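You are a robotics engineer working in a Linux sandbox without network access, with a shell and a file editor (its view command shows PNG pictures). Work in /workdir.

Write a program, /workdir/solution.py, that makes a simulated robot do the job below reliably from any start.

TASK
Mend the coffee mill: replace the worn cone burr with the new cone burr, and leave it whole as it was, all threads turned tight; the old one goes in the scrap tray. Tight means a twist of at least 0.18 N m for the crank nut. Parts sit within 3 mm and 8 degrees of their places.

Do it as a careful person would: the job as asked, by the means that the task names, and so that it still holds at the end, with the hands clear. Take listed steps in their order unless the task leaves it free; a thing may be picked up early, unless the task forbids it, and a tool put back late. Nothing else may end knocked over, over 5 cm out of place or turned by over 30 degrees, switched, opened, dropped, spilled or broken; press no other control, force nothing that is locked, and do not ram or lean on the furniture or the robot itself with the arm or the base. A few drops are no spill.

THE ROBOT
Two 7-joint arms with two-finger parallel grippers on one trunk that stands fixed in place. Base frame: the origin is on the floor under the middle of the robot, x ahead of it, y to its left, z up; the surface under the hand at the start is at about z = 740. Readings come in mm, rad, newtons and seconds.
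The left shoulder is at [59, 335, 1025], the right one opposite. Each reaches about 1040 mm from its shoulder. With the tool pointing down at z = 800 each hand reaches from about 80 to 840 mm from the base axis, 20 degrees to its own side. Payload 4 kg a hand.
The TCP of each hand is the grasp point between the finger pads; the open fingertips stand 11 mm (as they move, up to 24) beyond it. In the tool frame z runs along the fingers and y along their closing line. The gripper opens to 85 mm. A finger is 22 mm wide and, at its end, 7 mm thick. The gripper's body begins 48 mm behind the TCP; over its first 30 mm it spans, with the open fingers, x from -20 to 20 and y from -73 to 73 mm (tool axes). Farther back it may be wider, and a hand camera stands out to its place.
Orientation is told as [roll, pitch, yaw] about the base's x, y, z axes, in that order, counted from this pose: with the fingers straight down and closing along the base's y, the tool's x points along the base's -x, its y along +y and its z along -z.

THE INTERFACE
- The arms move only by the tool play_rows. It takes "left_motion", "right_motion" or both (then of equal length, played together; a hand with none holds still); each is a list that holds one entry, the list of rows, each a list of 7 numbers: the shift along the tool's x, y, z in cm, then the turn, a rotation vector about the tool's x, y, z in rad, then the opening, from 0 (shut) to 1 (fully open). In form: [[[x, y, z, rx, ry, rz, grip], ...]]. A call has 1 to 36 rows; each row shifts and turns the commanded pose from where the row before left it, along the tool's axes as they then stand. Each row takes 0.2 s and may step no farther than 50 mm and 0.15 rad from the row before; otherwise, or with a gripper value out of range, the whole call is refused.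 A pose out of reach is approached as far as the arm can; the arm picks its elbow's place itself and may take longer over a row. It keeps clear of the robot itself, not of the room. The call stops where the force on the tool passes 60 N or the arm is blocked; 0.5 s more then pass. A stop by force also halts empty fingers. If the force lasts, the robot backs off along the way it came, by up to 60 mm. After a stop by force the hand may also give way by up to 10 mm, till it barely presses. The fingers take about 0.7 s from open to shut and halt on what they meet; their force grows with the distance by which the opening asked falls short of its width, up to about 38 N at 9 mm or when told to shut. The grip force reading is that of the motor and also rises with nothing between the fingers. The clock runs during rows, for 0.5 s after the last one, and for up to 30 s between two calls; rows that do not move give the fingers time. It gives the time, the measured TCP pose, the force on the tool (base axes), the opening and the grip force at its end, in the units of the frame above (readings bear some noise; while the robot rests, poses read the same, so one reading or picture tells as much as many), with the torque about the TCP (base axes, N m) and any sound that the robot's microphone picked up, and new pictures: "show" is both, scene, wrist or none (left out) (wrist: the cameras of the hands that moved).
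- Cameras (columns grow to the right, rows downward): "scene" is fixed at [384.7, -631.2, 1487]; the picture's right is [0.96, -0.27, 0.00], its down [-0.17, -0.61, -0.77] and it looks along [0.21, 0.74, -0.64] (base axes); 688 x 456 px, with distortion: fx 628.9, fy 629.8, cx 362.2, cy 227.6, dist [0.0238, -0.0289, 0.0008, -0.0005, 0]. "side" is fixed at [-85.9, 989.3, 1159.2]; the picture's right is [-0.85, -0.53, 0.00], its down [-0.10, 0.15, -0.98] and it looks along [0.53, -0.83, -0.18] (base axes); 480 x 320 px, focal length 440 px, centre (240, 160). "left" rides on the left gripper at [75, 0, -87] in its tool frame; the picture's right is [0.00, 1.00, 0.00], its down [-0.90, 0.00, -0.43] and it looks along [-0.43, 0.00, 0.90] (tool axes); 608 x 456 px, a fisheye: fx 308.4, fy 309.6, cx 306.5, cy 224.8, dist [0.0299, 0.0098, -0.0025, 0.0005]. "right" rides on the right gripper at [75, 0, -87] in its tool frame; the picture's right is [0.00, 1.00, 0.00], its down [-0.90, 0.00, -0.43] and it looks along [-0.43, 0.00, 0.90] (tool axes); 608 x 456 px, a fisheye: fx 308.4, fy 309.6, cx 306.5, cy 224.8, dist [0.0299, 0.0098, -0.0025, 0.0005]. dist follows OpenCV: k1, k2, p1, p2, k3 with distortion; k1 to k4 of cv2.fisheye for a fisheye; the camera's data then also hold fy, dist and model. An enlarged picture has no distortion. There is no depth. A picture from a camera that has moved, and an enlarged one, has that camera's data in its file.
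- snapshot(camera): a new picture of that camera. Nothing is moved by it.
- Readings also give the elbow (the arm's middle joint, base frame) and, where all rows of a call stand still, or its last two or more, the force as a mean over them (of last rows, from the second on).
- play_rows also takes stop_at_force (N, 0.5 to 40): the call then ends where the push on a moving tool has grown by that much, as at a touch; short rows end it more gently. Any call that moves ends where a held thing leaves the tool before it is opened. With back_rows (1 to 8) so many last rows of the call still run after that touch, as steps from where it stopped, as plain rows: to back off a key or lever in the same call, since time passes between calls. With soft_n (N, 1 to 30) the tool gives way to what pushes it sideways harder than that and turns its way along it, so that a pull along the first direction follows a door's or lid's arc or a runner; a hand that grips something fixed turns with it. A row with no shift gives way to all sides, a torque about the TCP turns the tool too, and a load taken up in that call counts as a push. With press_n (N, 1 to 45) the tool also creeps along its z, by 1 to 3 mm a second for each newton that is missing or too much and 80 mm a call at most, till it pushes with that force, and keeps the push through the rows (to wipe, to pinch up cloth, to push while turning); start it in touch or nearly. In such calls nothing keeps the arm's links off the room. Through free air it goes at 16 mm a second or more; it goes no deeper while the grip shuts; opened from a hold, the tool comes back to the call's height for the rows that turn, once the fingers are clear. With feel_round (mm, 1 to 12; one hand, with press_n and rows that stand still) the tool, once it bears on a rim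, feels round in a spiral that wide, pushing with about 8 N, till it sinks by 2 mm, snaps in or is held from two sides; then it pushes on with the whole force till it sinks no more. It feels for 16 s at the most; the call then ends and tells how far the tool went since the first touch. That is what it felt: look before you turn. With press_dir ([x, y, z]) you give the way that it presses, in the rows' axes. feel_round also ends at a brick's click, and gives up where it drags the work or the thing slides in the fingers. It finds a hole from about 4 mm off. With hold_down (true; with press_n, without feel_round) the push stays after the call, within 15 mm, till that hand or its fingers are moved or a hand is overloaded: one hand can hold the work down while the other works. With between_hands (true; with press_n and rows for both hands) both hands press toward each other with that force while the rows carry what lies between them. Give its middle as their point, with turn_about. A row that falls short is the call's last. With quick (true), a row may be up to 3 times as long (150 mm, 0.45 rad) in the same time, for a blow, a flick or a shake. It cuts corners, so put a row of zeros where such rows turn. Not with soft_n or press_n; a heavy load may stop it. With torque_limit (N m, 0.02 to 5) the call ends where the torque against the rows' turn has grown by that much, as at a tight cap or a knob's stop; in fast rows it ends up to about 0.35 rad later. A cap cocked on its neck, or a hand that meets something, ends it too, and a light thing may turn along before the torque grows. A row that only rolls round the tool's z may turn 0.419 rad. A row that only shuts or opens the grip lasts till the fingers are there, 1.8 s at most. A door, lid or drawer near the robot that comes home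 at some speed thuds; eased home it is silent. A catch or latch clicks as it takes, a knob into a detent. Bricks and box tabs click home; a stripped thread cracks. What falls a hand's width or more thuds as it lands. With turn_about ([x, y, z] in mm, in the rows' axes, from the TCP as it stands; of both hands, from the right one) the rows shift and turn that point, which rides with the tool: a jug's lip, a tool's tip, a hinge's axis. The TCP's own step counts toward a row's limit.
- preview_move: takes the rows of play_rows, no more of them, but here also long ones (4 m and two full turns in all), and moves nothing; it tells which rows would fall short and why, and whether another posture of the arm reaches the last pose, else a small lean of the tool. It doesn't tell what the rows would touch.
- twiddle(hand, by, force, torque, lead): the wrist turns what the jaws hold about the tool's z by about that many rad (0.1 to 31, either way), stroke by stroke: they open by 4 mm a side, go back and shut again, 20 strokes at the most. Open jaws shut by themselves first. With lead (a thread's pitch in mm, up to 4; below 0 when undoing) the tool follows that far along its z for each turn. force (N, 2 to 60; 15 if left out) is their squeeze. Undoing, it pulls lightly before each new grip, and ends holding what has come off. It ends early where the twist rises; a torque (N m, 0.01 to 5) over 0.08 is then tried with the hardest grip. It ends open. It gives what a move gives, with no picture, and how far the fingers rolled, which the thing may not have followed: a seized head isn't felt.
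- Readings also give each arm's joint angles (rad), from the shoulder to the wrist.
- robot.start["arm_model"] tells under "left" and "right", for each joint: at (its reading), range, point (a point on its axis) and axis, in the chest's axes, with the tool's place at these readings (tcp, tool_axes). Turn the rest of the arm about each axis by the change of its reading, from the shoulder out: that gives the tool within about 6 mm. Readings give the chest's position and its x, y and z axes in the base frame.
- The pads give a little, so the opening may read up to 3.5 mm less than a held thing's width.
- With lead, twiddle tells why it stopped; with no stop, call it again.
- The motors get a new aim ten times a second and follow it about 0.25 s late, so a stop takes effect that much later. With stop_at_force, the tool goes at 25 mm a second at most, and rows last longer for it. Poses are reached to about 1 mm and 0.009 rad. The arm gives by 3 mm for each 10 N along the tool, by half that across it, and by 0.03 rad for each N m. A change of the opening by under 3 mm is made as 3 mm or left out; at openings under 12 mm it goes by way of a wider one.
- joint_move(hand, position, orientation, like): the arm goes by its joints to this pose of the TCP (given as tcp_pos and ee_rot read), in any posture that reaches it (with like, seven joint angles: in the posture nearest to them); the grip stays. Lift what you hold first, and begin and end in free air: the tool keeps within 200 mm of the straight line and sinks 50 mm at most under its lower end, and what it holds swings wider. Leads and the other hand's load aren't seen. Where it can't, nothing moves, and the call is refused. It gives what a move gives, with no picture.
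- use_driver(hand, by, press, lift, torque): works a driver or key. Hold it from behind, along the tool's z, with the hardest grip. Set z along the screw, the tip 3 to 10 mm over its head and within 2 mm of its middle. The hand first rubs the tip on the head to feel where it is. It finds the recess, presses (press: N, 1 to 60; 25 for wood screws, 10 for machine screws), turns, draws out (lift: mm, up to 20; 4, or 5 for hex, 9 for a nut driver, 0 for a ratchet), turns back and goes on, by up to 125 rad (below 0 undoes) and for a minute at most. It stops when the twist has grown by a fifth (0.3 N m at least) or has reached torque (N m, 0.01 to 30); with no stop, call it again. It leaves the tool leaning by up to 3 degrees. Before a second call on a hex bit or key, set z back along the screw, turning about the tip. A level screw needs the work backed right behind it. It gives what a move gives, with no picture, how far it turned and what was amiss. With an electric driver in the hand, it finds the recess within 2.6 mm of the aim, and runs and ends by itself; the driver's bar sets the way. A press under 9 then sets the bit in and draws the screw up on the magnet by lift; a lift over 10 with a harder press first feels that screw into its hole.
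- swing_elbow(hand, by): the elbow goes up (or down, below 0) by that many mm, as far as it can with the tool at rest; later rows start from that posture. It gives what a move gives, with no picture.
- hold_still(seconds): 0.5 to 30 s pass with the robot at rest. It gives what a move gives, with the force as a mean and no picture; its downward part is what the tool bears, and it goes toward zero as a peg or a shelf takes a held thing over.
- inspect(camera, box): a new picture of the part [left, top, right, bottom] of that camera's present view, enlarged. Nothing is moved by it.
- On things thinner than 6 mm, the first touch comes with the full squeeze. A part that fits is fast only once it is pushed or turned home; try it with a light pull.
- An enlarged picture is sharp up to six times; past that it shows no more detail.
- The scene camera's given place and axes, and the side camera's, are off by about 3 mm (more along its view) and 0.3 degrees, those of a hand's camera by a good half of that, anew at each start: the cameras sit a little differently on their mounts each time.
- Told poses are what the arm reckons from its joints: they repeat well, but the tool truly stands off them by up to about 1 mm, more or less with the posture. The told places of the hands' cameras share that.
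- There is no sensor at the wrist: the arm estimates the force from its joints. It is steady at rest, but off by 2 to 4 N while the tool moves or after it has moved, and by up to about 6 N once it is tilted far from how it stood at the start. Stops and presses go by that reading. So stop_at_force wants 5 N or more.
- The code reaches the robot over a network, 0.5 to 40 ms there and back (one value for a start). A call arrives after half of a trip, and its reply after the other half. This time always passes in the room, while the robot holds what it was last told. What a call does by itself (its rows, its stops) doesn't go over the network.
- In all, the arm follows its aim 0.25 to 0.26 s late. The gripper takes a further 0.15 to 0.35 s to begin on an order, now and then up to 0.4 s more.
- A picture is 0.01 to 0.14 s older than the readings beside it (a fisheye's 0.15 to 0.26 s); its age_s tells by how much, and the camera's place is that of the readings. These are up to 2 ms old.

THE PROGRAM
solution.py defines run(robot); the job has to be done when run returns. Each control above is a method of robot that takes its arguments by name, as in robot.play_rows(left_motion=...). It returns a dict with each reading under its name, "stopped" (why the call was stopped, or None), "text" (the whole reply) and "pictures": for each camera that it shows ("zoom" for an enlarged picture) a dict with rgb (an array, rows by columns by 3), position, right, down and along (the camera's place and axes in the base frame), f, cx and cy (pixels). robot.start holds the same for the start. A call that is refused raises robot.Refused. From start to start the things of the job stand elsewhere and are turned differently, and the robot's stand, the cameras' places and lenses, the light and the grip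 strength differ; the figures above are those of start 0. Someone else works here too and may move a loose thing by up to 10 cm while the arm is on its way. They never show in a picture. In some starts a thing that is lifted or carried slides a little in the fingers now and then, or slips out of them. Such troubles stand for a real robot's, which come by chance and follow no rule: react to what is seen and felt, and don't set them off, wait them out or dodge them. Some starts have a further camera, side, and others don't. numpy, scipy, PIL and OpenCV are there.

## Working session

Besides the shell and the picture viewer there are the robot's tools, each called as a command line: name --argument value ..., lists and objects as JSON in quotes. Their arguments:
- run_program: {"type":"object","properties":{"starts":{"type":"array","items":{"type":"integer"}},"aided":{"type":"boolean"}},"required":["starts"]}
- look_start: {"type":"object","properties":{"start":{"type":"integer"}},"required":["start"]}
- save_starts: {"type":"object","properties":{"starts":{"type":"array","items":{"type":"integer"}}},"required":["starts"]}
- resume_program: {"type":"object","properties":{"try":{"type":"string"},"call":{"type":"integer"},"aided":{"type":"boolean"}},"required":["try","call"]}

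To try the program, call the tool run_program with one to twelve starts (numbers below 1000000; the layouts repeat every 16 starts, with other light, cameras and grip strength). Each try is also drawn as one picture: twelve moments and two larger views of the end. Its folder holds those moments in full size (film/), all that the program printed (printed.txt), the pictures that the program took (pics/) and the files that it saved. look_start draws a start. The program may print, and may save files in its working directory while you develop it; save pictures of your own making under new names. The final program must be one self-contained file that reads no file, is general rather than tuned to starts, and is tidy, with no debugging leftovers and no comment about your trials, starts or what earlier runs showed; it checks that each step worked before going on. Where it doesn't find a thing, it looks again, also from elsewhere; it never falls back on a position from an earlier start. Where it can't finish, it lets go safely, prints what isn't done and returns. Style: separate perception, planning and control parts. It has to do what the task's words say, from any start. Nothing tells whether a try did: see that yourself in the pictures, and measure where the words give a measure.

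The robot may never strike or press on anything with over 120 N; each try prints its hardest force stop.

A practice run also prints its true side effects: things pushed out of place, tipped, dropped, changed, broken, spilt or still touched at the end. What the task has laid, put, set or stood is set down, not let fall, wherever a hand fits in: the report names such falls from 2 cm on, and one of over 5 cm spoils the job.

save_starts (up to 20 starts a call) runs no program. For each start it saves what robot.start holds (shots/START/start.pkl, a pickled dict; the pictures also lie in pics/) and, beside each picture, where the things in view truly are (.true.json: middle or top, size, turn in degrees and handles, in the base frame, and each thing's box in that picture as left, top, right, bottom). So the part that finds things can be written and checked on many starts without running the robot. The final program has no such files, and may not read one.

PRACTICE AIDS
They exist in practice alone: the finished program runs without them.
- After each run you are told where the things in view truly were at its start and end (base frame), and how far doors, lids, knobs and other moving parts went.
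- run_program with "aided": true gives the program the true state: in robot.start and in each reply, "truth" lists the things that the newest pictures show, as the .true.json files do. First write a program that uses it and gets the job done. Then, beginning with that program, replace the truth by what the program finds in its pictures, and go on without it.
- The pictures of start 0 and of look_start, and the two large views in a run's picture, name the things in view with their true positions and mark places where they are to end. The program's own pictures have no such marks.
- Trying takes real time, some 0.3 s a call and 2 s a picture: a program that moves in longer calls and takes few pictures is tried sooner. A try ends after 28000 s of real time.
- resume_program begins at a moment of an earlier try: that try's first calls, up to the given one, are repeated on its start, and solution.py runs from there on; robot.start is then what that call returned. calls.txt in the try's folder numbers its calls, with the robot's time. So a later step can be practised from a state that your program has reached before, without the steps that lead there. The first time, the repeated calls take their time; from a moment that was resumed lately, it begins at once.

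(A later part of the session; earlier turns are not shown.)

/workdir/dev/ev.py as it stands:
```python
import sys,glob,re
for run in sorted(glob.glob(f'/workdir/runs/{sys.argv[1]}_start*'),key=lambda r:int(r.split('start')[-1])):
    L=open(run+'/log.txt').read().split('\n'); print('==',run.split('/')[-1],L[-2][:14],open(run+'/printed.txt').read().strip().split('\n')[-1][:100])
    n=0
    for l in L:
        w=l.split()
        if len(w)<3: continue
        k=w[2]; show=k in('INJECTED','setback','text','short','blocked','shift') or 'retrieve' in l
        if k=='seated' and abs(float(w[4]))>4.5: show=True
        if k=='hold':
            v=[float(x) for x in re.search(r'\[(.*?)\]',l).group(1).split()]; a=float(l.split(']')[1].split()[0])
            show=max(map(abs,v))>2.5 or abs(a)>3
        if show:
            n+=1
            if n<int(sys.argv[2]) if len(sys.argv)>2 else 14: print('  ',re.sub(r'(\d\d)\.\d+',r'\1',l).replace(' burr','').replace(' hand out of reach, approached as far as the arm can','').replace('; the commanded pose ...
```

```bash
cd /workdir; python3 dev/ev.py 048 40 | cut -c1-170; cat dev/pv.py
```

```text
== 048_start22 336 1086s end  The mill is mended.
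== 048_start26 657 1737s end  The mill is mended.
   70 349s text heard: thud / stopped in row 8 (left hand): the held thing left the tool 
   70 349s setback crank nut a part slipped out of the fingers  <T 656 93 z948 y87 t0>
   74 355s STEP crank nut retrieve  <T 591 -20 z740 y-8 t180>
   96 374s shift crank nut left [591 -20 766] [-2.31 0.00 -0.00] True 356  <T 591 -20 z740 y-8 t180>
   304 790s hold crank nut [0.01 -0.02 2.88] 0.00  <T 631 104 z927 y105 t180>
   309 813s text feel_round the left tool went since the first touch: [0.7, -3.1, 0.0] 
   312 832s text feel_round the left tool went since the first touch: [2.5, -1.6, -0.4] 
   314 835s setback crank nut the nut did not find the shaft  <T 631 104 z927 y105 t180>
   339 880s hold crank nut [0.00 0.15 2.81] 0.00  <T 631 104 z927 y117 t179>
   350 910s text feel_round the left tool went since the first touch: [3.2, 1.0, -0.1] 
   353 929s text feel_round the left tool went since the first touch: [-2.8, -5.1, -0.2] 
   355 932s setback crank nut the nut did not find the shaft  <T 631 104 z927 y117 t179>
   381 977s hold crank nut [-0.01 -0.17 3.00] 0.00  <T 630 105 z927 y115 t180>
   388 1001s text feel_round the left tool went since the first touch: [0.0, -3.0, 0.0] 
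   391 1021s text feel_round the left tool went since the first touch: [-2.8, -3.2, -0.6] 
   393 1023s setback crank nut the nut did not find the shaft  <T 630 105 z927 y115 t180>
   419 1068s hold crank nut [-0.01 -0.10 2.83] 0.00  <T 631 104 z928 y114 t180>
   424 1091s text feel_round the left tool went since the first touch: [2.8, 2.9, 0.0] 
   427 1110s text feel_round the left tool went since the first touch: [-3.3, -3.0, 0.0] 
   429 1112s setback crank nut the nut did not find the shaft  <T 631 104 z928 y114 t180>
   452 1153s setback crank nut the crank nut is not between the fingers  <T 544 -5 z740 y113 t180>
   459 1168s STEP crank nut retrieve  <T 627 -42 z740 y113 t180>
   478 1187s shift crank nut left [614 -45 764] [0.23 1.00 -0.00] False 82  <T 627 -42 z740 y113 t180>
   502 1243s text heard: thud / stopped in row 7 (left hand): the held thing left the tool 
   502 1243s setback crank nut a part slipped out of the fingers  <T 565 -64 z740 y67 t180>
   507 1250s STEP crank nut retrieve  <T 562 -40 z735 y6 t90>
   528 1269s shift crank nut left [562 -45 765] [-1.50 0.00 0.00] False 87  <T 562 -40 z735 y6 t90>
   541 1306s STEP crank nut retrieve  <T 562 -40 z735 y6 t90>
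   562 1330s shift crank nut left [374 78 767] [-0.80 -0.60 0.00] True 1.65  <T 367 85 z738 y44 t90>
   590 1392s hold crank nut [-0.01 0.12 -3.41] 0.00  <T 630 104 z925 y84 t0>
== 048_start38 370 1143s end  The mill is mended.
   97 407s hold crank [0.72 0.01 -3.59] -0.35  <T 678 -24 z914 y-86 t0>
   202 604s setback ring the ring is not where it was  <T 551 -149 z740 y-81 t0>
   208 615s STEP ring retrieve  <T 551 -149 z740 y-81 t0>
   241 668s text feel_round the left tool went since the first touch: [-1.4, 1.2, -5.2] / stopped in row 3 (left hand): it sank and bears again, or is he
== 048_start46 365 1102s end  The mill is mended.
   213 642s setback hopper the hopper is not where it was  <T 428 -207 z740 y-129 t0>
   219 654s STEP hopper retrieve  <T 428 -207 z740 y-129 t0>
== 048_start55 378 1202s end  The mill is mended.
   183 663s setback new cone the new cone is not between the fingers  <T 480 -37 z740 y-96 t0>
   189 676s STEP new cone retrieve  <T 516 -92 z740 y-93 t0>
   246 764s text feel_round the right tool went since the first touch: [-1.2, -0.7, -5.1] / stopped in row 3 (right hand): it sank and bears again, or is
== 048_start59 345 1080s end  The mill is mended.
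   71 374s text stopped in row 4 (right hand): the held thing left the tool 
   71 374s setback crank nut a part slipped out of the fingers  <T 703 -85 z894 y-103 t0>
   74 387s blocked [698 -88 974] [-5.12 -1.07 -1.00]  [-1.30 -2.10 -1.30] 
   77 390s STEP crank nut retrieve  <T 472 -155 z740 y-156 t0>
   133 471s hold hopper [-0.16 -0.58 2.71] -0.14  <T 703 -86 z914 y-103 t0>
   249 698s seated hopper -4.65  <T 703 -85 z826 y-107 t0>
== 048_start63 555 1428s end  The mill is mended.
   193 586s text heard: thud / stopped in row 8 (right hand): the held thing left the tool 
   193 586s setback ring a part slipped out of the fingers  <T 456 103 z740 y-56 t0>
   199 602s STEP ring retrieve  <T 570 -37 z729 y-115 t90>
   218 620s shift ring right [555 -27 779] [-0.44 1.00 -0.00] True 117  <T 570 -37 z729 y-115 t90>
   225 640s text stopped in row 7 (right hand): the held thing left the tool 
   225 640s setback ring a part slipped out of the fingers  <T 570 -37 z729 y-115 t90>
   231 654s STEP ring retrieve  <T 536 -22 z740 y-122 t180>
   250 670s shift ring right [542 -20 773] [0.03 0.33 0.00] False 35  <T 536 -22 z740 y-122 t180>
   263 706s STEP ring retrieve  <T 536 -22 z740 y-122 t180>
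   296 742s shift ring right [423 -509 773] [-0.97 -0.60 0.00] True 30 
   309 782s STEP ring retrieve 
   329 805s shift ring right [585 84 779] [1.02 0.00 -0.00] False 739  <T 580 78 z730 y-33 t90>
   342 840s STEP ring retrieve  <T 580 78 z730 y-33 t90>
   362 866s shift ring right [296 61 781] [0.39 -0.60 -0.00] True 49  <T 288 57 z730 y-68 t90>
   394 945s text feel_round the right tool went since the first touch: [-1.3, 0.1, -5.2] / stopped in row 3 (right hand): it sank and bears again, or is 
   428 1010s setback crank the crank is not where it was  <T 383 -136 z740 y44 t0>
   434 1022s STEP crank retrieve  <T 383 -136 z740 y44 t0>
== 048_start64 218 597s end  Not done: the new cone burr is not fitted properly; the ring burr is not fitted properly; the hopper
   67 343s hold crank nut [-0.01 -0.24 2.75] 0.00  <T 665 35 z948 y88 t0>
   179 557s text heard: thud / stopped in row 4 (left hand): the held thing left the tool 
   179 557s setback new cone a part slipped out of the fingers  <T 634 -106 z740 y164 t0>
   183 561s STEP new cone retrieve  <T 639 -80 z738 y-173 t29>
import sys,glob,pickle,numpy as np
from PIL import Image
sys.path.insert(0,'/workdir/dev'); from mont import mont
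def files(run):
    cams=sorted(glob.glob(f'/workdir/runs/{run}/cam*.pkl'),key=lambda f:int(f.split('cam')[-1][:-4])); pics=sorted(glob.glob(f'/workdir/runs/{run}/pics/*.png'),key=lambda f:int(f.split('/')[-1].split('_')[0]))[-len(cams):]
    return {int(c.split('cam')[-1][:-4]):(c,p) for c,p in zip(cams,pics)}
def pic(run,n):
    c,p=files(run)[n]; return dict(pickle.load(open(c,'rb')),rgb=np.array(Image.open(p).convert('RGB')))
if __name__=='__main__':
    fs=[]
    for a in sys.argv[1:]:
        if '_' in a: run=a; continue
        fs.append(files(run)[int(a)][1])
    mont(fs,'/workdir/dev/m1.png',min(len(fs),4),400)
```

```bash
cd /workdir; sed -n '/STEP crank nut retrieve/,+45p' runs/048_start26/log.txt | head -48 | cut -c1-170 | grep -v "0\.[0-3][0-9] [0-9.]*  <T"; python3 dev/pv.py 048_start64 192 195 203 207
```

```text
74 355s STEP crank nut retrieve  <T 591 -20 z740 y-8 t180>
76 357s mill [657.11 93.12 739.26] 8.58 0.89 0.66  <T 656 94 z740 y-81 t0>
77 357s recognise crank nut [626.89 52.15 814.03] [617.79 41.32 814.03] 100.27 90.00 0.43 1.51  <T 591 -20 z740 y-8 t180>
83 363s recognise crank nut [596.00 -20.00 739.03] [592.53 -20.87 739.03] 0.00 180.00 0.73 1.07  <T 591 -20 z740 y-8 t180>
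84 363s recognise crank nut [664.00 -520.00 739.03] [650.57 -497.47 739.03] 244.65 90.00 0.44 1.56  <T 591 -20 z740 y-8 t180>
85 363s recognise crank nut [760.00 520.00 739.03] [761.30 502.23 739.03] 96.26 90.00 0.55 1.62  <T 591 -20 z740 y-8 t180>
86 363s recognise crank nut [608.00 -502.00 739.03] [627.07 -478.60 739.03] 100.27 90.00 0.58 1.40  <T 591 -20 z740 y-8 t180>
87 363s recognise crank nut [-18.00 -520.00 739.03] [12.33 -522.17 739.03] 248.66 90.00 0.47 1.22  <T 591 -20 z740 y-8 t180>
90 363s cover crank nut [0.97 0.33 0.15 0.03 0.00 0.00 0.00 0.00]  <T 591 -20 z740 y-8 t180>
93 371s recognise crank nut [592.53 -20.87 739.03] [591.67 -20.43 739.03] 0.00 0.00 0.85 1.27  <T 591 -20 z740 y-8 t180>
96 374s shift crank nut left [591.67 -20.43 766.06] [-2.31 0.00 -0.00] True 356.58  <T 591 -20 z740 y-8 t180>
102 395s grip crank nut 25.60 40.00 [0.73 0.13 -1.26]  <T 591 -20 z740 y-8 t180>
107 412s lowered crank nut 0.00 [-0.50 -1.20 3.20]  <T 591 -20 z740 y-8 t180>
110 415s measure crank nut [528.79 -51.25 739.03] 0.76 0.44 1.55  <T 531 -52 z740 y99 t180>
110 415s STEP crank take_off  <T 663 50 z871 y-81 t9>
116 435s calibrate [0.80 0.77 -0.48] 0.92 
121 443s mill [657.12 93.89 739.33] 8.76 0.88 0.68  <T 656 94 z740 y-81 t0>
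124 447s shaft [656.59 93.08 739.03] 0.91 1.00  <T 656 94 z740 y-81 t0>
124 447s turn crank 279.66 0.87 0.61  <T 663 50 z871 y-81 t9>
127 454s grip crank 25.60 39.80 [-1.10 2.18 0.45]  <T 663 50 z871 y-81 t9>
130 457s measure crank [656.46 94.85 913.06] 0.86 0.86 1.13  <T 662 53 z914 y-81 t0>
131 457s turn crank 279.01 0.48 0.26  <T 662 53 z914 y-81 t0>
131 457s hold crank [0.79 -0.00 -1.95] -0.88  <T 662 53 z914 y-81 t0>
134 467s lowered crank -1.39 [2.20 -2.20 0.40]  <T 662 53 z914 y-81 t0>
138 471s measure crank [340.31 79.38 738.69] 0.75 0.86 1.09  <T 376 55 z740 y-34 t0>
139 471s turn crank 325.27 0.86 0.53  <T 376 55 z740 y-34 t0>
139 471s STEP hopper take_off  <T 656 94 z826 y-81 t0>
147 492s mill [656.89 93.30 739.52] 8.56 0.96 0.75  <T 656 94 z740 y-81 t0>
149 494s shaft [656.60 93.23 739.03] 0.96 0.96  <T 656 94 z740 y-81 t0>
152 500s grip hopper 20.20 39.80 [0.63 0.13 -0.35]  <T 656 94 z826 y-81 t0>
154 505s measure hopper [656.31 93.41 914.37] 0.71 0.61 1.44  <T 656 94 z914 y-81 t0>
155 505s hold hopper [-0.27 0.24 0.22] -0.41  <T 656 94 z914 y-81 t0>
158 515s lowered hopper 0.42 [-0.40 -2.70 -0.10]  <T 656 94 z914 y-81 t0>
161 517s measure hopper [397.34 -100.89 741.28] 0.74 0.82 1.26  <T 398 -100 z740 y-116 t0>
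162 517s turn hopper 62.68 0.47 0.19  <T 398 -100 z740 y-116 t0>
459 1168s STEP crank nut retrieve  <T 627 -42 z740 y113 t180>
461 1170s mill [657.07 93.43 739.02] 8.61 0.90 0.76  <T 656 94 z740 y-81 t0>
```

View /workdir/dev/m1.png

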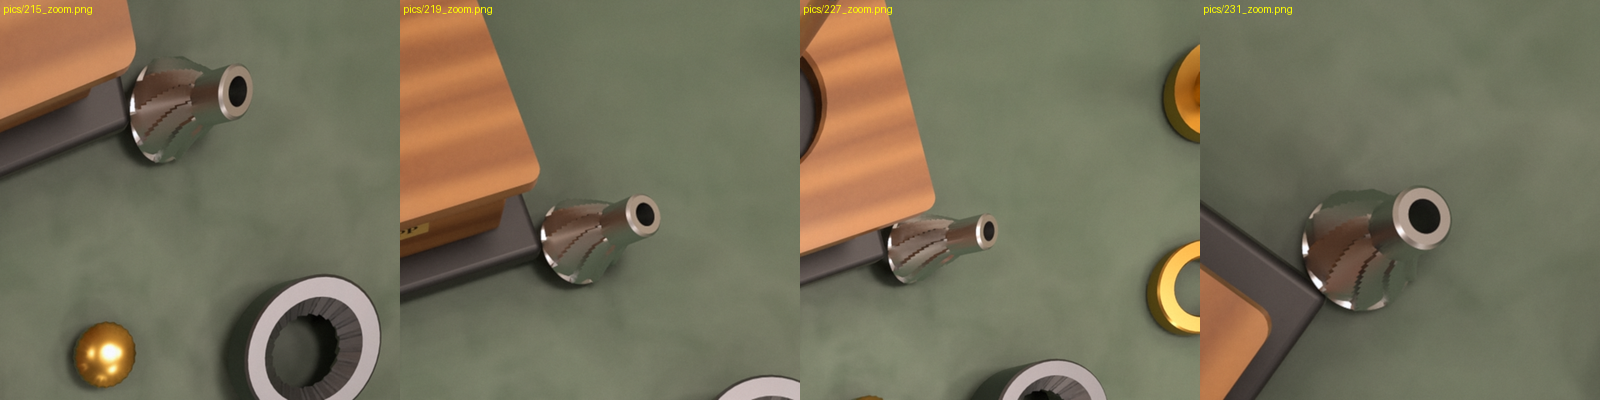

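```bash
cd /workdir; grep -E "measure crank nut|recognise crank nut.* 0\.[6-9][0-9] [0-9.]+  <T" runs/048_start26/log.txt | cut -c1-150; python3 dev/pv.py 048_start26 83 93 94 110 300 304 587 590
```

```text
68 341s measure crank nut [656.48 93.18 947.73] 0.70 0.49 1.60  <T 656 93 z948 y87 t0>
83 363s recognise crank nut [596.00 -20.00 739.03] [592.53 -20.87 739.03] 0.00 180.00 0.73 1.07  <T 591 -20 z740 y-8 t180>
93 371s recognise crank nut [592.53 -20.87 739.03] [591.67 -20.43 739.03] 0.00 0.00 0.85 1.27  <T 591 -20 z740 y-8 t180>
94 371s measure crank nut [592.25 -21.16 739.03] 0.98 0.31 1.23  <T 591 -20 z740 y-8 t180>
110 415s measure crank nut [528.79 -51.25 739.03] 0.76 0.44 1.55  <T 531 -52 z740 y99 t180>
297 778s measure crank nut [528.97 -51.85 739.03] 0.84 0.31 1.55  <T 531 -52 z740 y99 t180>
304 790s measure crank nut [626.71 105.89 926.43] 0.81 0.88 1.60  <T 631 104 z927 y105 t180>
321 848s measure crank nut [467.51 -2.68 739.03] 0.75 0.46 1.56  <T 470 -4 z740 y100 t180>
332 868s measure crank nut [467.87 -3.22 739.03] 0.84 0.34 1.53  <T 470 -4 z740 y100 t180>
339 880s measure crank nut [627.45 105.09 926.63] 0.79 0.83 1.60  <T 631 104 z927 y117 t179>
363 945s measure crank nut [540.81 -3.40 739.03] 0.77 0.42 1.55  <T 543 -4 z740 y114 t180>
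374 965s measure crank nut [541.59 -3.70 739.03] 0.88 0.30 1.53  <T 543 -4 z740 y114 t180>
381 977s measure crank nut [626.61 106.07 927.23] 0.75 0.82 1.60  <T 630 105 z927 y115 t180>
401 1037s measure crank nut [469.17 -3.29 739.03] 0.76 0.42 1.56  <T 471 -4 z740 y103 t180>
412 1057s measure crank nut [469.72 -3.31 739.03] 0.83 0.33 1.54  <T 471 -4 z740 y103 t180>
419 1068s measure crank nut [627.54 104.54 926.83] 0.77 0.84 1.61  <T 631 104 z928 y114 t180>
437 1126s measure crank nut [541.65 -4.12 739.03] 0.76 0.45 1.56  <T 544 -5 z740 y113 t180>
448 1146s measure crank nut [542.17 -4.38 739.03] 0.90 0.33 1.53  <T 544 -5 z740 y113 t180>
468 1176s recognise crank nut [632.00 -44.00 739.03] [628.10 -42.27 739.03] 0.00 180.00 0.70 1.16  <T 627 -42 z740 y113 t180>
469 1176s recognise crank nut [606.00 -504.00 739.03] [626.37 -478.87 739.03] 280.75 90.00 0.61 1.40  <T 627 -42 z740 y113 t180>
475 1183s recognise crank nut [628.10 -42.27 739.03] [628.10 -42.27 739.03] 0.00 0.00 0.76 1.15  <T 627 -42 z740 y113 t180>
476 1183s measure crank nut [628.44 -42.66 739.03] 0.99 0.32 1.13  <T 627 -42 z740 y113 t180>
492 1223s measure crank nut [566.55 -64.70 739.03] 0.99 0.25 1.11  <T 565 -64 z740 y67 t180>
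498 1235s measure crank nut [562.87 -63.61 739.03] 0.85 0.38 1.56  <T 565 -64 z740 y67 t180>
516 1257s recognise crank nut [564.00 -40.00 739.03] [562.70 -40.87 739.03] 4.01 90.00 0.71 1.38  <T 562 -40 z735 y6 t90>
520 1257s recognise crank nut [628.00 -520.00 739.03] [628.43 -491.83 739.03] 280.75 90.00 0.60 1.45  <T 562 -40 z735 y6 t90>
526 1266s recognise crank nut [562.70 -40.87 739.03] [562.27 -40.43 739.03] 4.01 90.00 0.78 1.39  <T 562 -40 z735 y6 t90>
560 1327s recognise crank nut [365.20 88.53 739.03] [367.80 85.07 739.03] 44.12 90.00 0.82 1.38  <T 367 85 z738 y44 t90>
577 1368s measure crank nut [603.43 -41.00 739.03] 0.88 0.45 1.51  <T 603 -40 z740 y55 t0>
583 1380s measure crank nut [602.42 -40.34 739.03] 0.88 0.34 1.50  <T 603 -40 z740 y55 t0>
590 1392s measure crank nut [632.33 102.90 927.33] 0.67 0.38 1.60  <T 630 104 z925 y84 t0>Traceback (most recent call last):
  File "/workdir/dev/pv.py", line 13, in <module>
    fs.append(files(run)[int(a)][1])
              ~~~~~~~~~~^^^^^^^^
KeyError: 300
```

```bash
cd /workdir; ls; wc -l src/*; cat src/a_geometry.py src/b_model.py
```

```text
__pycache__
dev
old
pics
runs
shots
solution.py
src
start0
   94 src/a_geometry.py
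  161 src/b_model.py
  144 src/c_vision.py
  159 src/d_perception.py
  161 src/e_planning.py
  204 src/f_control.py
  796 src/g_job.py
 1719 total
"""Replaces the worn cone burr of a coffee mill with the new one.

The crank nut, the crank, the hopper and the ring burr come off the shaft and are set down on free places of the
bench. The worn burr goes into the scrap tray, the new one onto the shaft, and the rest goes back as it was.
Every place is measured with the hand cameras just before it is needed. Lengths are in mm, angles in rad and forces
in N, in the robot's base frame unless said otherwise.
"""

import collections
import contextlib
import copy
import functools
import itertools
from dataclasses import dataclass, replace
from typing import NamedTuple

import cv2
import numpy as np
from scipy.optimize import least_squares
from scipy.spatial.transform import Rotation


class Setback(Exception):
    """A step did not work."""


# ----------------------------------------------------------------------------------------------------------------------
# Geometry
# ----------------------------------------------------------------------------------------------------------------------

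UP = np.array([0.0, 0.0, 1.0])


def wrap(angle, period=2 * np.pi):
    """The equivalent angle nearest to zero."""
    return (angle + period / 2) % period - period / 2


def direction(azimuth):
    return np.array([np.cos(azimuth), np.sin(azimuth), 0.0])


def azimuth_of(vector):
    return float(np.arctan2(vector[1], vector[0]))


def at_height(point, z):
    return np.array([point[0], point[1], z], float)


def level_distance(a, b):
    return float(np.hypot(a[0] - b[0], a[1] - b[1]))


def turn(vector):
    """The matrix of a rotation vector."""
    return Rotation.from_rotvec(vector).as_matrix()


class Attitude(NamedTuple):
    """How a hand is turned: where its camera side faces, how far its fingers lean that way, how it rolls sideways."""
    heading: float
    lean: float
    roll: float = 0.0

    @classmethod
    def of(cls, axes, near_heading):
        heading = near_heading + wrap(azimuth_of(axes[:, 1]) + np.pi / 2 - near_heading)
        return cls(heading, float(np.arctan2(axes[2, 0], -axes[2, 2])), float(-np.arcsin(axes[2, 1])))

    @property
    def axes(self):
        return (turn(UP * self.heading) @ turn([self.roll, 0.0, 0.0]) @ turn([0.0, -self.lean, 0.0])
                @ np.diag([1.0, -1.0, -1.0]))


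class Pose:
    """Where a part stands: the middle of its foot, its turn about the vertical, its tilt (a rotation vector)."""

    def __init__(self, foot, yaw=0.0, tilt=(0.0, 0.0, 0.0), quality=0.0):
        self.foot, self.yaw, self.tilt = np.array(foot, float), yaw, np.array(tilt, float)
        self.quality = quality

    @property
    def axes(self):
        return turn(self.tilt) @ turn(UP * self.yaw)

    def place(self, points):
        """Points of the part's own frame in the base frame."""
        return self.foot + np.asarray(points, float) @ self.axes.T


def quality_of(pose):
    return pose.quality


# ----------------------------------------------------------------------------------------------------------------------
# Models: the shapes of the mill, its parts, the tray and the finger pads
# ----------------------------------------------------------------------------------------------------------------------

class Outline:
    """The edges of a part: circles (radius, height) and straight lines (two ends).

    A silhouette is matched to the outermost edge near it, any other outline to the strongest."""

    def __init__(self, circles=(), lines=(), silhouette=False):
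        self.circles, self.silhouette = circles, silhouette
        points, tangents = [], []
        angles = np.linspace(0, 2 * np.pi, 120, endpoint=False)
        outward = np.stack([np.cos(angles), np.sin(angles), 0 * angles], -1)
        for radius, height in circles:
            points.append(outward * radius + UP * height)
            tangents.append(np.cross(UP, outward))
        for first, last in lines:
            along = np.subtract(last, first)
            points.append(np.linspace(first, last, 40))
            tangents.append(np.tile(along / np.linalg.norm(along), (40, 1)))
        self.points, self.tangents = np.concatenate(points), np.concatenate(tangents)

    def placed(self, pose):
        axes = pose.axes
        return pose.foot + self.points @ axes.T, self.tangents @ axes.T


def rectangle(half_x, half_y, height, corner=8.0):
    """The sides of a level rectangle, without its corners."""
    a, b = half_x - corner, half_y - corner
    return [((half_x, -b, height), (half_x, b, height)), ((a, half_y, height), (-a, half_y, height)),
            ((-half_x, b, height), (-half_x, -b, height)), ((-a, -half_y, height), (a, -half_y, height))]


def strip(first, last, half_width, height):
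    """The two long edges of a level bar along x."""
    return [((first, -half_width, height), (last, -half_width, height)),
            ((last, half_width, height), (first, half_width, height))]


def box(xs, ys, zs):
    """The corners of a box."""
    return np.array(list(itertools.product(xs, ys, zs)), float)


def turned(*profile, at=0.0):
    """The points of a convex solid of revolution with this profile of (radius, height)."""
    ring = np.array([direction(angle) for angle in np.linspace(0, 2 * np.pi, 36, endpoint=False)])
    return np.concatenate([ring * radius + (at, 0.0, height) for radius, height in profile])


BENCH = 740.0  # rough height of the bench; the other heights count from its top
TRAY_FLOOR = 4.0
PLATE_TOP = 75.0
RIM_TOP = 126.0
SHAFT_TOP = 164.0
CRANK_ARM = 82.0  # from the shaft to the knob
THREAD_PITCH = 1.25
LEAN = 0.66  # a hand that leans so far reaches the mill easily, and its camera looks down on what it holds


class Grip(NamedTuple):
    """How to take a resting part: across width, with the fingertips depth under a point of the part."""
    point: tuple
    depth: float
    width: float


@dataclass(frozen=True, eq=False)
class Part:
    """A part of the mill, in its own frame: the origin under its middle hole, z along the shaft."""
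    name: str
    seat: float  # height of its foot over the bench when it is fitted
    solid: list  # convex pieces
    grips: dict  # by each tilt about its own x at which it can rest
    outline: Outline  # edges of its top
    underside: tuple = ()  # radii of the edges under its foot
    redness: tuple = (0.0, 1.4)  # range of red over green in its colour
    match: float = 0.5  # share of the outline that a picture has to show
    contrast: float = 0.3  # least share of its silhouette that does not mirror the bench's colour
    lean: float = LEAN  # of the hand that holds it
    bar: Outline = None  # edges that show its yaw
    period: float = 0.0  # of its yaw, if that matters

    def points(self):
        return np.concatenate(self.solid)

    @property
    def middle(self):
        return (self.points.min(0) + self.points.max(0)) / 2

    @property
    def radius(self):
        return np.ptp(self.points[:, 0]) / 2

    @property
    def face(self):
        """The height of its topmost edge in the outline."""
        return self.outline.points[:, 2].max()

    def pieces(self, pose):
        return [pose.place(piece) for piece in self.solid]

    def is_round(self, tilt):
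        """Whether the part can be taken from any side when it rests at this tilt."""
        return self is not CRANK and tilt % np.pi == 0


NUT = Part("crank nut", 154, [turned((13, 0), (13, 14.5), (8, 17.7), (2, 19))],
           {0.0: Grip((0, 0, 8), 4.5, 26), np.pi / 2: Grip((0, 0, 15), 10, 26), np.pi: Grip((0, 0, 5), 8, 26)},
           Outline([(12.7, 14.5)]), underside=(12.3, 5.3), redness=(1.2, 9.0), match=0.15, lean=0.0)
CRANK = Part("crank", 144, [turned((11, 0), (11, 10)), box((0, 88), (-7, 7), (0, 7)),
                            turned((6, 8), (11, 15), (13, 23), (11.5, 31), (7, 38), at=CRANK_ARM)],
             {0.0: Grip((CRANK_ARM, 0, 23), 11, 26), 1.34: Grip((CRANK_ARM, 0, 28), 9.5, 26),
              -1.34: Grip((CRANK_ARM, 0, 28), 9.5, 26)},
             Outline([(5.42, 10), (10.32, 10), (11.08, 9.3)]),
             bar=Outline(lines=strip(16, 62, 7.0, 8), silhouette=True), period=2 * np.pi)
HOPPER = Part("hopper", 86, [turned((30, 0), (30, 10)), turned((30, 10), (45, 40)), turned((10, 38), (10, 58))],
              {0.0: Grip((0, 0, 50), 7.5, 20), 1.22: Grip((0, 0, 55), 6, 20), 1.6: Grip((0, 0, 55), 6, 20),
               2.67: Grip((0, 0, 3), 5, 60), np.pi: Grip((0, 0, 3), 5, 60)},
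              Outline([(5.84, 58), (9.17, 58), (9.93, 57.3), (44.7, 40)]),
              underside=(29.5,), redness=(1.0, 9.0), match=0.4,
              bar=Outline(lines=strip(14, 41, 5.0, 38) + strip(-41, -14, 5.0, 38), silhouette=True), period=np.pi)
RING = Part("ring burr", 66, [turned((28, 0), (28, 28))],
            {0.0: Grip((0, 0, 20), 8, 56), np.pi / 2: Grip((0, 0, 21), 8, 56), np.pi: Grip((0, 0, 8), 8, 56)},
            Outline([(20.15, 28), (27.08, 28), (28.08, 27.2)]), underside=(27.08, 19.5))
NEW = Part("new cone burr", 66, [turned((17, 0), (17, 2), (8, 26)), turned((8, 26), (8, 39), (7, 40))],
           {0.0: Grip((0, 0, 34), 6, 16), 1.81: Grip((0, 0, 35), 6, 19)},
           Outline([(4.39, 40), (7.09, 40)]), match=0.85, contrast=0.13)
WORN = replace(NEW, name="worn cone burr", redness=(1.28, 9.0), match=0.65, contrast=0.25)


class Resting(Pose):
    """The pose of a part that rests with its middle over spot, tilted about its own x."""

    def __init__(self, part, spot, yaw, tilt, quality=0.0):
        super().__init__((0, 0, 0), yaw, direction(yaw) * tilt, quality)
        self.spot, self.rest_tilt = spot, tilt
        self.foot = spot - at_height(self.place(part.middle), self.place(part.points)[:, 2].min())


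MILL_SOLID = [box((-68, 68), (-68, 68), (0, 10)), box((-62, 62), (-62, 62), (0, PLATE_TOP)),
              turned((4, 0), (4, SHAFT_TOP))]
TRAY_SOLID = ([box((-50, 50), (-42, 42), (0, TRAY_FLOOR))]
              + [box((-50, 50), (side * 39, side * 42), (0, 20)) for side in (1, -1)]
              + [box((side * 47, side * 50), (-42, 42), (0, 20)) for side in (1, -1)])
SHAFT = Outline([(3.02, SHAFT_TOP), (3.98, SHAFT_TOP - 1)])
HOPPER_RIM = Outline([(45, RIM_TOP)], silhouette=True)
MILL_WITH_HOPPER = Outline([(45, RIM_TOP)], rectangle(62.1, 62.1, PLATE_TOP), silhouette=True)
MILL_BARE = Outline([(30, PLATE_TOP)], rectangle(62.1, 62.1, PLATE_TOP), silhouette=True)
TRAY = Outline(lines=rectangle(50, 42.5, 20))
OPEN_PADS = Outline(lines=[((x0, side * y0, z0), (x1, side * y1, z1)) for side in (1, -1)
                           for x0, y0, z0, x1, y1, z1 in [(-11, 43.05, -24, -11, 43.05, 5),
                                                          (-7, 42.6, 10.65, 5, 42.6, 10.65),
                                                          (11, 44.6, -24, 11, 44.6, 5),
                                                          (11, 49.8, -24, 11, 49.8, -2),
                                                          (11, 45.3, -26, 11, 49.0, -26)]])
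```

```bash
cd /workdir; cat src/c_vision.py
```

```text
# ----------------------------------------------------------------------------------------------------------------------
# Perception: cameras, and finding outlines in their pictures
# ----------------------------------------------------------------------------------------------------------------------

class View:
    """A picture with its camera model."""

    def __init__(self, picture):
        self.rgb = picture["rgb"].astype(np.float32)
        self.smooth = cv2.GaussianBlur(self.rgb, (0, 0), 1.0)
        self.axes = np.array([picture["right"], picture["down"], picture["along"]], float)
        self.origin = np.array(picture["position"], float)
        self.focal = np.array([picture["f"], picture.get("fy", picture["f"])])
        self.middle = np.array([picture["cx"], picture["cy"]])
        self.fisheye = picture["dist"] if picture.get("model") == "fisheye" else None

    def in_frame(self, origin, axes):
        """The same view, told in another frame."""
        view = copy.copy(self)
        view.origin, view.axes = axes.T @ (self.origin - origin), self.axes @ axes
        return view

    def project(self, points):
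        local = (np.asarray(points, float) - self.origin) @ self.axes.T
        if self.fisheye is None:
            return local[..., :2] / local[..., 2:] * self.focal + self.middle
        radius = np.maximum(np.hypot(local[..., 0], local[..., 1]), 1e-9)
        angle = np.arctan2(radius, local[..., 2])
        bent = angle * np.polyval([*self.fisheye[::-1], 1.0], angle ** 2)
        return local[..., :2] * (bent / radius)[..., None] * self.focal + self.middle

    def cast(self, points, level):
        """The places on a level plane that these points hide."""
        return self.origin + (points - self.origin) * (self.origin[2] - level) / (self.origin[2] - points[..., 2:])

    def pixel_size(self, point):
        return np.linalg.norm(point - self.origin) / self.focal[0]

    def sample(self, points, image=None, border=cv2.BORDER_REPLICATE):
        """The colours at a two-dimensional array of points."""
        pixels = self.project(points).astype(np.float32)
        image = self.smooth if image is None else image
        return cv2.remap(image, pixels[..., 0], pixels[..., 1], cv2.INTER_LINEAR, borderMode=border)

    def plan(self, centre, cells, cell):
        """A level plane through centre, 2 * cells + 1 cells wide; columns run along x, rows along y."""
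        blur = 0.4 * cell / self.pixel_size(centre)
        image = cv2.GaussianBlur(self.rgb, (0, 0), blur) if blur > 0.5 else self.rgb
        return self.sample(level_grid(centre, cells, cell), image)


def level_grid(centre, cells, cell):
    """The points of a plan view."""
    steps = np.arange(-cells, cells + 1) * cell
    return np.stack(np.broadcast_arrays(centre[0] + steps[None, :], centre[1] + steps[:, None], centre[2]), -1)


def edge_directions(image, faint=3.0):
    """Each pixel's edge direction as a doubled-angle vector, about 1 long on a clear edge."""
    image = cv2.GaussianBlur(image, (0, 0), 0.8)
    gx, gy = (np.atleast_3d(cv2.Sobel(image, cv2.CV_32F, *order)) / 8 for order in ((1, 0), (0, 1)))
    xx, yy, xy = (gx * gx).sum(-1), (gy * gy).sum(-1), (gx * gy).sum(-1)
    return np.stack([xx - yy, 2 * xy], -1) / (xx + yy + faint ** 2)[..., None]


def search_level(view, outline, centre, reach, cell, yaws=(0.0,), count=1):
    """The best poses of an upright part whose foot is level with centre and within reach of it."""
    span = int(round(reach / cell))
    half = int(np.linalg.norm(outline.points[:, :2], axis=1).max() / cell) + 3
    layers = {height: edge_directions(view.plan(centre + UP * height, half + span, cell))
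              for height in np.unique(outline.points[:, 2])}
    scores = np.zeros((len(yaws), 2 * span + 1, 2 * span + 1))
    for score, yaw in zip(scores, yaws):
        points, tangents = outline.placed(Pose((0, 0, 0), yaw))
        columns, rows = np.round(points[:, :2].T / cell).astype(int) + half
        doubled = 2 * np.arctan2(tangents[:, 1], tangents[:, 0])
        wanted = -np.stack([np.cos(doubled), np.sin(doubled)], -1) / len(points)
        for height, edges in layers.items():
            pattern, mine = np.zeros((2 * half + 1, 2 * half + 1, 2), np.float32), outline.points[:, 2] == height
            np.add.at(pattern, (rows[mine], columns[mine]), wanted[mine])
            score += cv2.matchTemplate(edges, cv2.GaussianBlur(pattern, (0, 0), 0.55), cv2.TM_CCORR)
    grid, found = level_grid(centre, span, cell), []
    for _ in range(count):
        layer, row, column = np.unravel_index(scores.argmax(), scores.shape)
        found.append(Pose(grid[row, column], float(yaws[layer]), quality=float(scores.max())))
        scores[:, np.linalg.norm(grid - grid[row, column], axis=-1) < 8 * cell] = -1
    return found


def search_poses(view, outline, poses, slack):
    """The one of poses at which the outline lies best on the picture's edges, give or take slack mm."""
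    points, tangents = (np.array(item) for item in zip(*(outline.placed(pose) for pose in poses)))
    pixels = max(slack / view.pixel_size(points.mean((0, 1))), 1.0)
    edges = edge_directions(cv2.GaussianBlur(view.rgb, (0, 0), 0.6 * pixels), 3.0 / pixels)
    run = view.project(points + 0.1 * tangents) - view.project(points)
    doubled = 2 * np.arctan2(run[..., 1], run[..., 0])
    seen = view.sample(points, edges, cv2.BORDER_CONSTANT)
    scores = -(seen[..., 0] * np.cos(doubled) + seen[..., 1] * np.sin(doubled)).mean(1)
    best = poses[int(scores.argmax())]
    return Pose(best.foot, best.yaw, best.tilt, float(scores.max()))


def fit_outline(view, outline, pose, free="xy", windows=(0.9, 0.45, 0.3)):
    """Lays the outline onto the picture's edges. free names what may change: x, y, z, w (yaw), a and b (tilt).

    The quality is the share of the outline that lies on an edge."""
    chosen = ["xyzwab".index(letter) for letter in free]
    state = np.array([*pose.foot, pose.yaw, *pose.tilt[:2]])
    scale = max(1.0, view.pixel_size(pose.foot) / 0.2)

    def pose_of(values):
        state[chosen] = values
        return Pose(state[:3], state[3], (state[4], state[5], 0.0))

    def misses(values, rays):
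        points, tangents = outline.placed(pose_of(values))
        across = np.cross(rays, tangents)
        return ((points - view.origin) * across).sum(-1) / np.linalg.norm(across, axis=-1) / scale

    for window in windows:
        pose = pose_of(state[chosen])
        points, tangents = outline.placed(pose)
        normals = np.cross(tangents, view.origin - points)
        normals /= np.linalg.norm(normals, axis=-1, keepdims=True)
        steps = np.linspace(-window, window, 25) * scale
        profiles = view.sample(points[:, None] + normals[:, None] * steps[None, :, None])
        slopes = np.linalg.norm(np.gradient(profiles, steps, axis=1), axis=-1)
        peaks = slopes.argmax(1)
        if outline.silhouette:
            crests = (slopes > np.roll(slopes, 1, 1)) & (slopes >= np.roll(slopes, -1, 1))
            peaks = (np.arange(len(steps)) * (crests & (slopes > 0.3 * slopes.max(1, keepdims=True)))).argmax(1)
        clear = (peaks > 0) & (peaks < len(steps) - 1) & (slopes.max(1) * view.pixel_size(pose.foot) > 1.5)
        if clear.sum() < 12:
            return pose
        rays = points + normals * steps[peaks][:, None] - view.origin
        result = least_squares(lambda values: misses(values, rays)[clear], state[chosen],
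                               loss="cauchy", f_scale=window / 4, x_scale=np.array([1, 1, 1, 0.03, 0.03, 0.03])[chosen])
        state[chosen] = result.x
    pose = pose_of(state[chosen])
    pose.quality = float((np.abs(result.fun) < 0.15).sum() / len(points))
    return pose
```

```bash
cd /workdir; cat src/d_perception.py
```

```text
# ----------------------------------------------------------------------------------------------------------------------
# Perception: finding and measuring the things of the job
# ----------------------------------------------------------------------------------------------------------------------

def measure_turn(view, part, pose, expected=None):
    """The pose with the yaw at which the part's arm or bar lies."""
    yaws = np.arange(0, part.period, 0.015) if expected is None else expected + np.arange(-0.5, 0.5, 0.015)
    found = search_poses(view, part.bar, [Pose(pose.foot, yaw, pose.tilt) for yaw in yaws], 0.6)
    fitted = fit_outline(view, part.bar, found, "w", (0.9, 0.6))
    note("turn", part.name, np.degrees(fitted.yaw), found.quality, fitted.quality)
    return Pose(pose.foot, fitted.yaw, pose.tilt, found.quality)


def measure_part(view, part, expected, reach, any_height=False):
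    """The pose of an upright part within reach of the expected one."""
    cell = max(0.5 if part is NUT else 0.25, view.pixel_size(expected.foot))
    sight = expected.foot + UP * part.face - view.origin
    feet = [expected.foot + sight * stretch for stretch in (np.linspace(-0.06, 0.06, 5) if any_height else [0.0])]
    found = max((search_level(view, part.outline, foot, reach, cell)[0] for foot in feet), key=quality_of)
    free, windows = ("xy", (1.0, 0.8)) if part is NUT else ("xyz", (0.45, 0.3))
    pose = fit_outline(view, part.outline, Pose(found.foot, expected.yaw), free, windows)
    note("measure", part.name, pose.foot, found.quality, pose.quality, redness(view, part, pose))
    pose.quality *= found.quality > max(0.4, part.match - 0.25)
    if not any_height:
        pose.foot = view.cast(pose.foot + UP * part.face, expected.foot[2] + part.face) - UP * part.face
    return pose


def is_ring_upturned(view, foot):
    """The two faces of the ring burr differ only in the width of their mouths."""
    faces = [Outline([(mouth, RING.face), (27.08, RING.face)]) for mouth in (20.15, 19.5)]
    top, underside = (search_level(view, face, foot, 4, 0.2)[0].quality for face in faces)
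    note("faces", "ring burr", top, underside)
    return underside > top


def turned_to_knob(view, pose):
    """From above the two ends of a standing crank look alike; the knob is the redder one."""
    def knob_redness(option):
        red, green, _ = np.median(view.plan(option.place((CRANK_ARM, 0, 34)), 3, 2.0), axis=(0, 1))
        return red / max(green, 1.0)

    options = [Resting(CRANK, pose.spot, pose.yaw + half_turn, 0.0, pose.quality) for half_turn in (0, np.pi)]
    return max(options, key=knob_redness)


def measure_shaft(view, expected, reach=10.0):
    """The foot of the mill from the tip of its shaft, or None."""
    found = search_level(view, SHAFT, expected, reach, 0.2)[0]
    pose = fit_outline(view, SHAFT, found, "xy", (0.4, 0.25))
    note("shaft", pose.foot, found.quality, pose.quality)
    return pose.foot if pose.quality > 0.45 else None


def measure_mill(view, outline, expected, reach):
    """The pose of the mill seen from straight above, or None."""
    found = search_level(view, outline, expected, reach, 1.0, np.radians(np.arange(0, 90, 1.5)))[0]
    pose = fit_outline(view, outline, found, "xyzw", (1.5, 1.0, 0.5))
    note("mill", pose.foot, np.degrees(pose.yaw), found.quality, pose.quality)
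    return pose if found.quality > 0.4 and pose.quality > 0.25 else None


def find_tray(view, centre, reach):
    """The pose of the red tray within reach of centre, or None."""
    for pose in search_level(view, TRAY, centre, reach, 2.0, np.radians(np.arange(0, 180, 4)), count=3):
        red, green, _ = np.median(view.plan(pose.foot + UP * TRAY_FLOOR, 8, 4.0), axis=(0, 1))
        note("tray", pose.foot, pose.quality, red / green)
        if pose.quality > 0.6 and red > 1.5 * green:
            return pose
    return None


def draw(view, layers, centre, cells, cell):
    """Layers of convex solids as the plan view about centre would show them, in two shades by turns."""
    image = np.zeros((2 * cells + 1, 2 * cells + 1), np.uint8)
    for index, pieces in enumerate(layers):
        for piece in pieces:
            spots = (view.cast(piece, centre[2]) - centre)[:, :2] / cell + cells
            cv2.fillConvexPoly(image, cv2.convexHull(np.int32(16 * spots)), 50 * (1 + index % 2), cv2.LINE_AA, 4)
    return image


def sketch(view, part, pose):
    """The layers in which a part is drawn: its body, then the circles on the end that faces the camera."""
    facing = pose.axes[:, 2] @ (view.origin - pose.foot) / np.linalg.norm(view.origin - pose.foot)
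    circles = part.outline.circles if facing > 0.4 else [(radius, 0) for radius in part.underside if facing < -0.4]
    return [part.pieces(pose), *([pose.place(turned(circle))] for circle in sorted(circles, reverse=True))]


def redness(view, part, pose):
    """Red over green within the part's silhouette."""
    plan = (pose.place(part.middle), 40, part.radius / 30)
    red, green, _ = view.plan(*plan)[draw(view, [part.pieces(pose)], *plan) > 0].T
    return np.median(red / np.maximum(green, 1.0))


def has_colour_of(view, part, pose):
    """Tells brass and rust from steel."""
    return part.redness[0] < redness(view, part, pose) < part.redness[1]


def recognise(view, part, spot, reach, others, likely_axis=(0.0, 0.0, 0.0)):
    """The resting pose near spot in which the part matches the picture best, leaving out the other things."""
    cell, cells, centre = part.radius / 30, 48, spot + UP * 12
    span = int(reach / cell)
    edges = edge_directions(view.plan(centre, cells + span, cell))
    edges[cv2.dilate(draw(view, [others], centre, cells + span, cell), np.ones((5, 5))) > 0] = 0
    spots, best = level_grid(spot, span, cell).reshape(-1, 3), Resting(part, spot, 0.0, 0.0)
    for tilt in part.grips:
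        for yaw in [0.0] if part.is_round(tilt) else np.arange(0, 2 * np.pi, 0.07):
            pose = Resting(part, spot, yaw, tilt)
            pattern = edge_directions(np.float32(draw(view, sketch(view, part, pose), centre, cells, cell)))
            scores = cv2.matchTemplate(edges, pattern / np.linalg.norm(pattern, axis=-1).sum(), cv2.TM_CCORR)
            scores += 0.04 * pose.axes[:, 2] @ likely_axis
            if scores.max() > best.quality:
                best = Resting(part, spots[scores.argmax()], yaw, tilt, float(scores.max()))
    best.quality -= 0.1 * (not has_colour_of(view, part, best))
    return best


def tints(view, centre, cells, cell):
    """The plan view as green against purple and red against blue, on a scale that shadows hardly change."""
    image = view.sample(level_grid(centre, cells, cell), border=cv2.BORDER_CONSTANT)
    red, green, blue = np.moveaxis(np.log(cv2.GaussianBlur(image, (0, 0), 0.7) + 4.0), -1, 0)
    return np.stack([green - (red + blue) / 2, (red - blue) / 2], -1)


def bare_bench(view, centre, cells, cell):
    """Which cells of the plan view show the bare working surface, taken to have the commonest colour."""
    plan = tints(view, centre, cells, cell)
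    inner = (slice(cells * 2 // 3, -cells * 2 // 3),) * 2
    return np.linalg.norm(plan - np.median(plan[inner], axis=(0, 1)), axis=-1) < 0.06


class Changes:
    """What a picture shows on the bench that an earlier one from the same place does not."""

    def __init__(self, before, view, level, vacated, known):
        self.view, self.plan, near = view, (np.array([450.0, 0.0, level]), 260, 2.0), np.ones((5, 5))
        now, earlier = tints(view, *self.plan), tints(before, *self.plan)
        excess = now - np.clip(now, cv2.erode(earlier, near), cv2.dilate(earlier, near))
        changed = (np.linalg.norm(excess, axis=-1) > 0.05) | (draw(view, [vacated], *self.plan) > 0)
        changed &= ~bare_bench(view, *self.plan) & (cv2.dilate(draw(view, [known], *self.plan), near) == 0)
        self.mask = cv2.morphologyEx(np.float32(changed), cv2.MORPH_OPEN, np.ones((3, 3)))

    def spots(self, size):
        """The places of changes of about this size, the plainest first."""
        share, grid, places = cv2.GaussianBlur(self.mask, (0, 0), min(size / 4, 7.0)), level_grid(*self.plan), []
        while share.max() > 0.18 and len(places) < 8:
            places.append(grid.reshape(-1, 3)[share.argmax()])
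            share[np.linalg.norm(grid - places[-1], axis=-1) < size + 20] = 0
        return places

    def cover(self, pieces):
        """The share of these pieces' silhouette that lies on changes."""
        inside = draw(self.view, [pieces], *self.plan) > 0
        return self.mask[inside].sum() / max(inside.sum(), 1)
```

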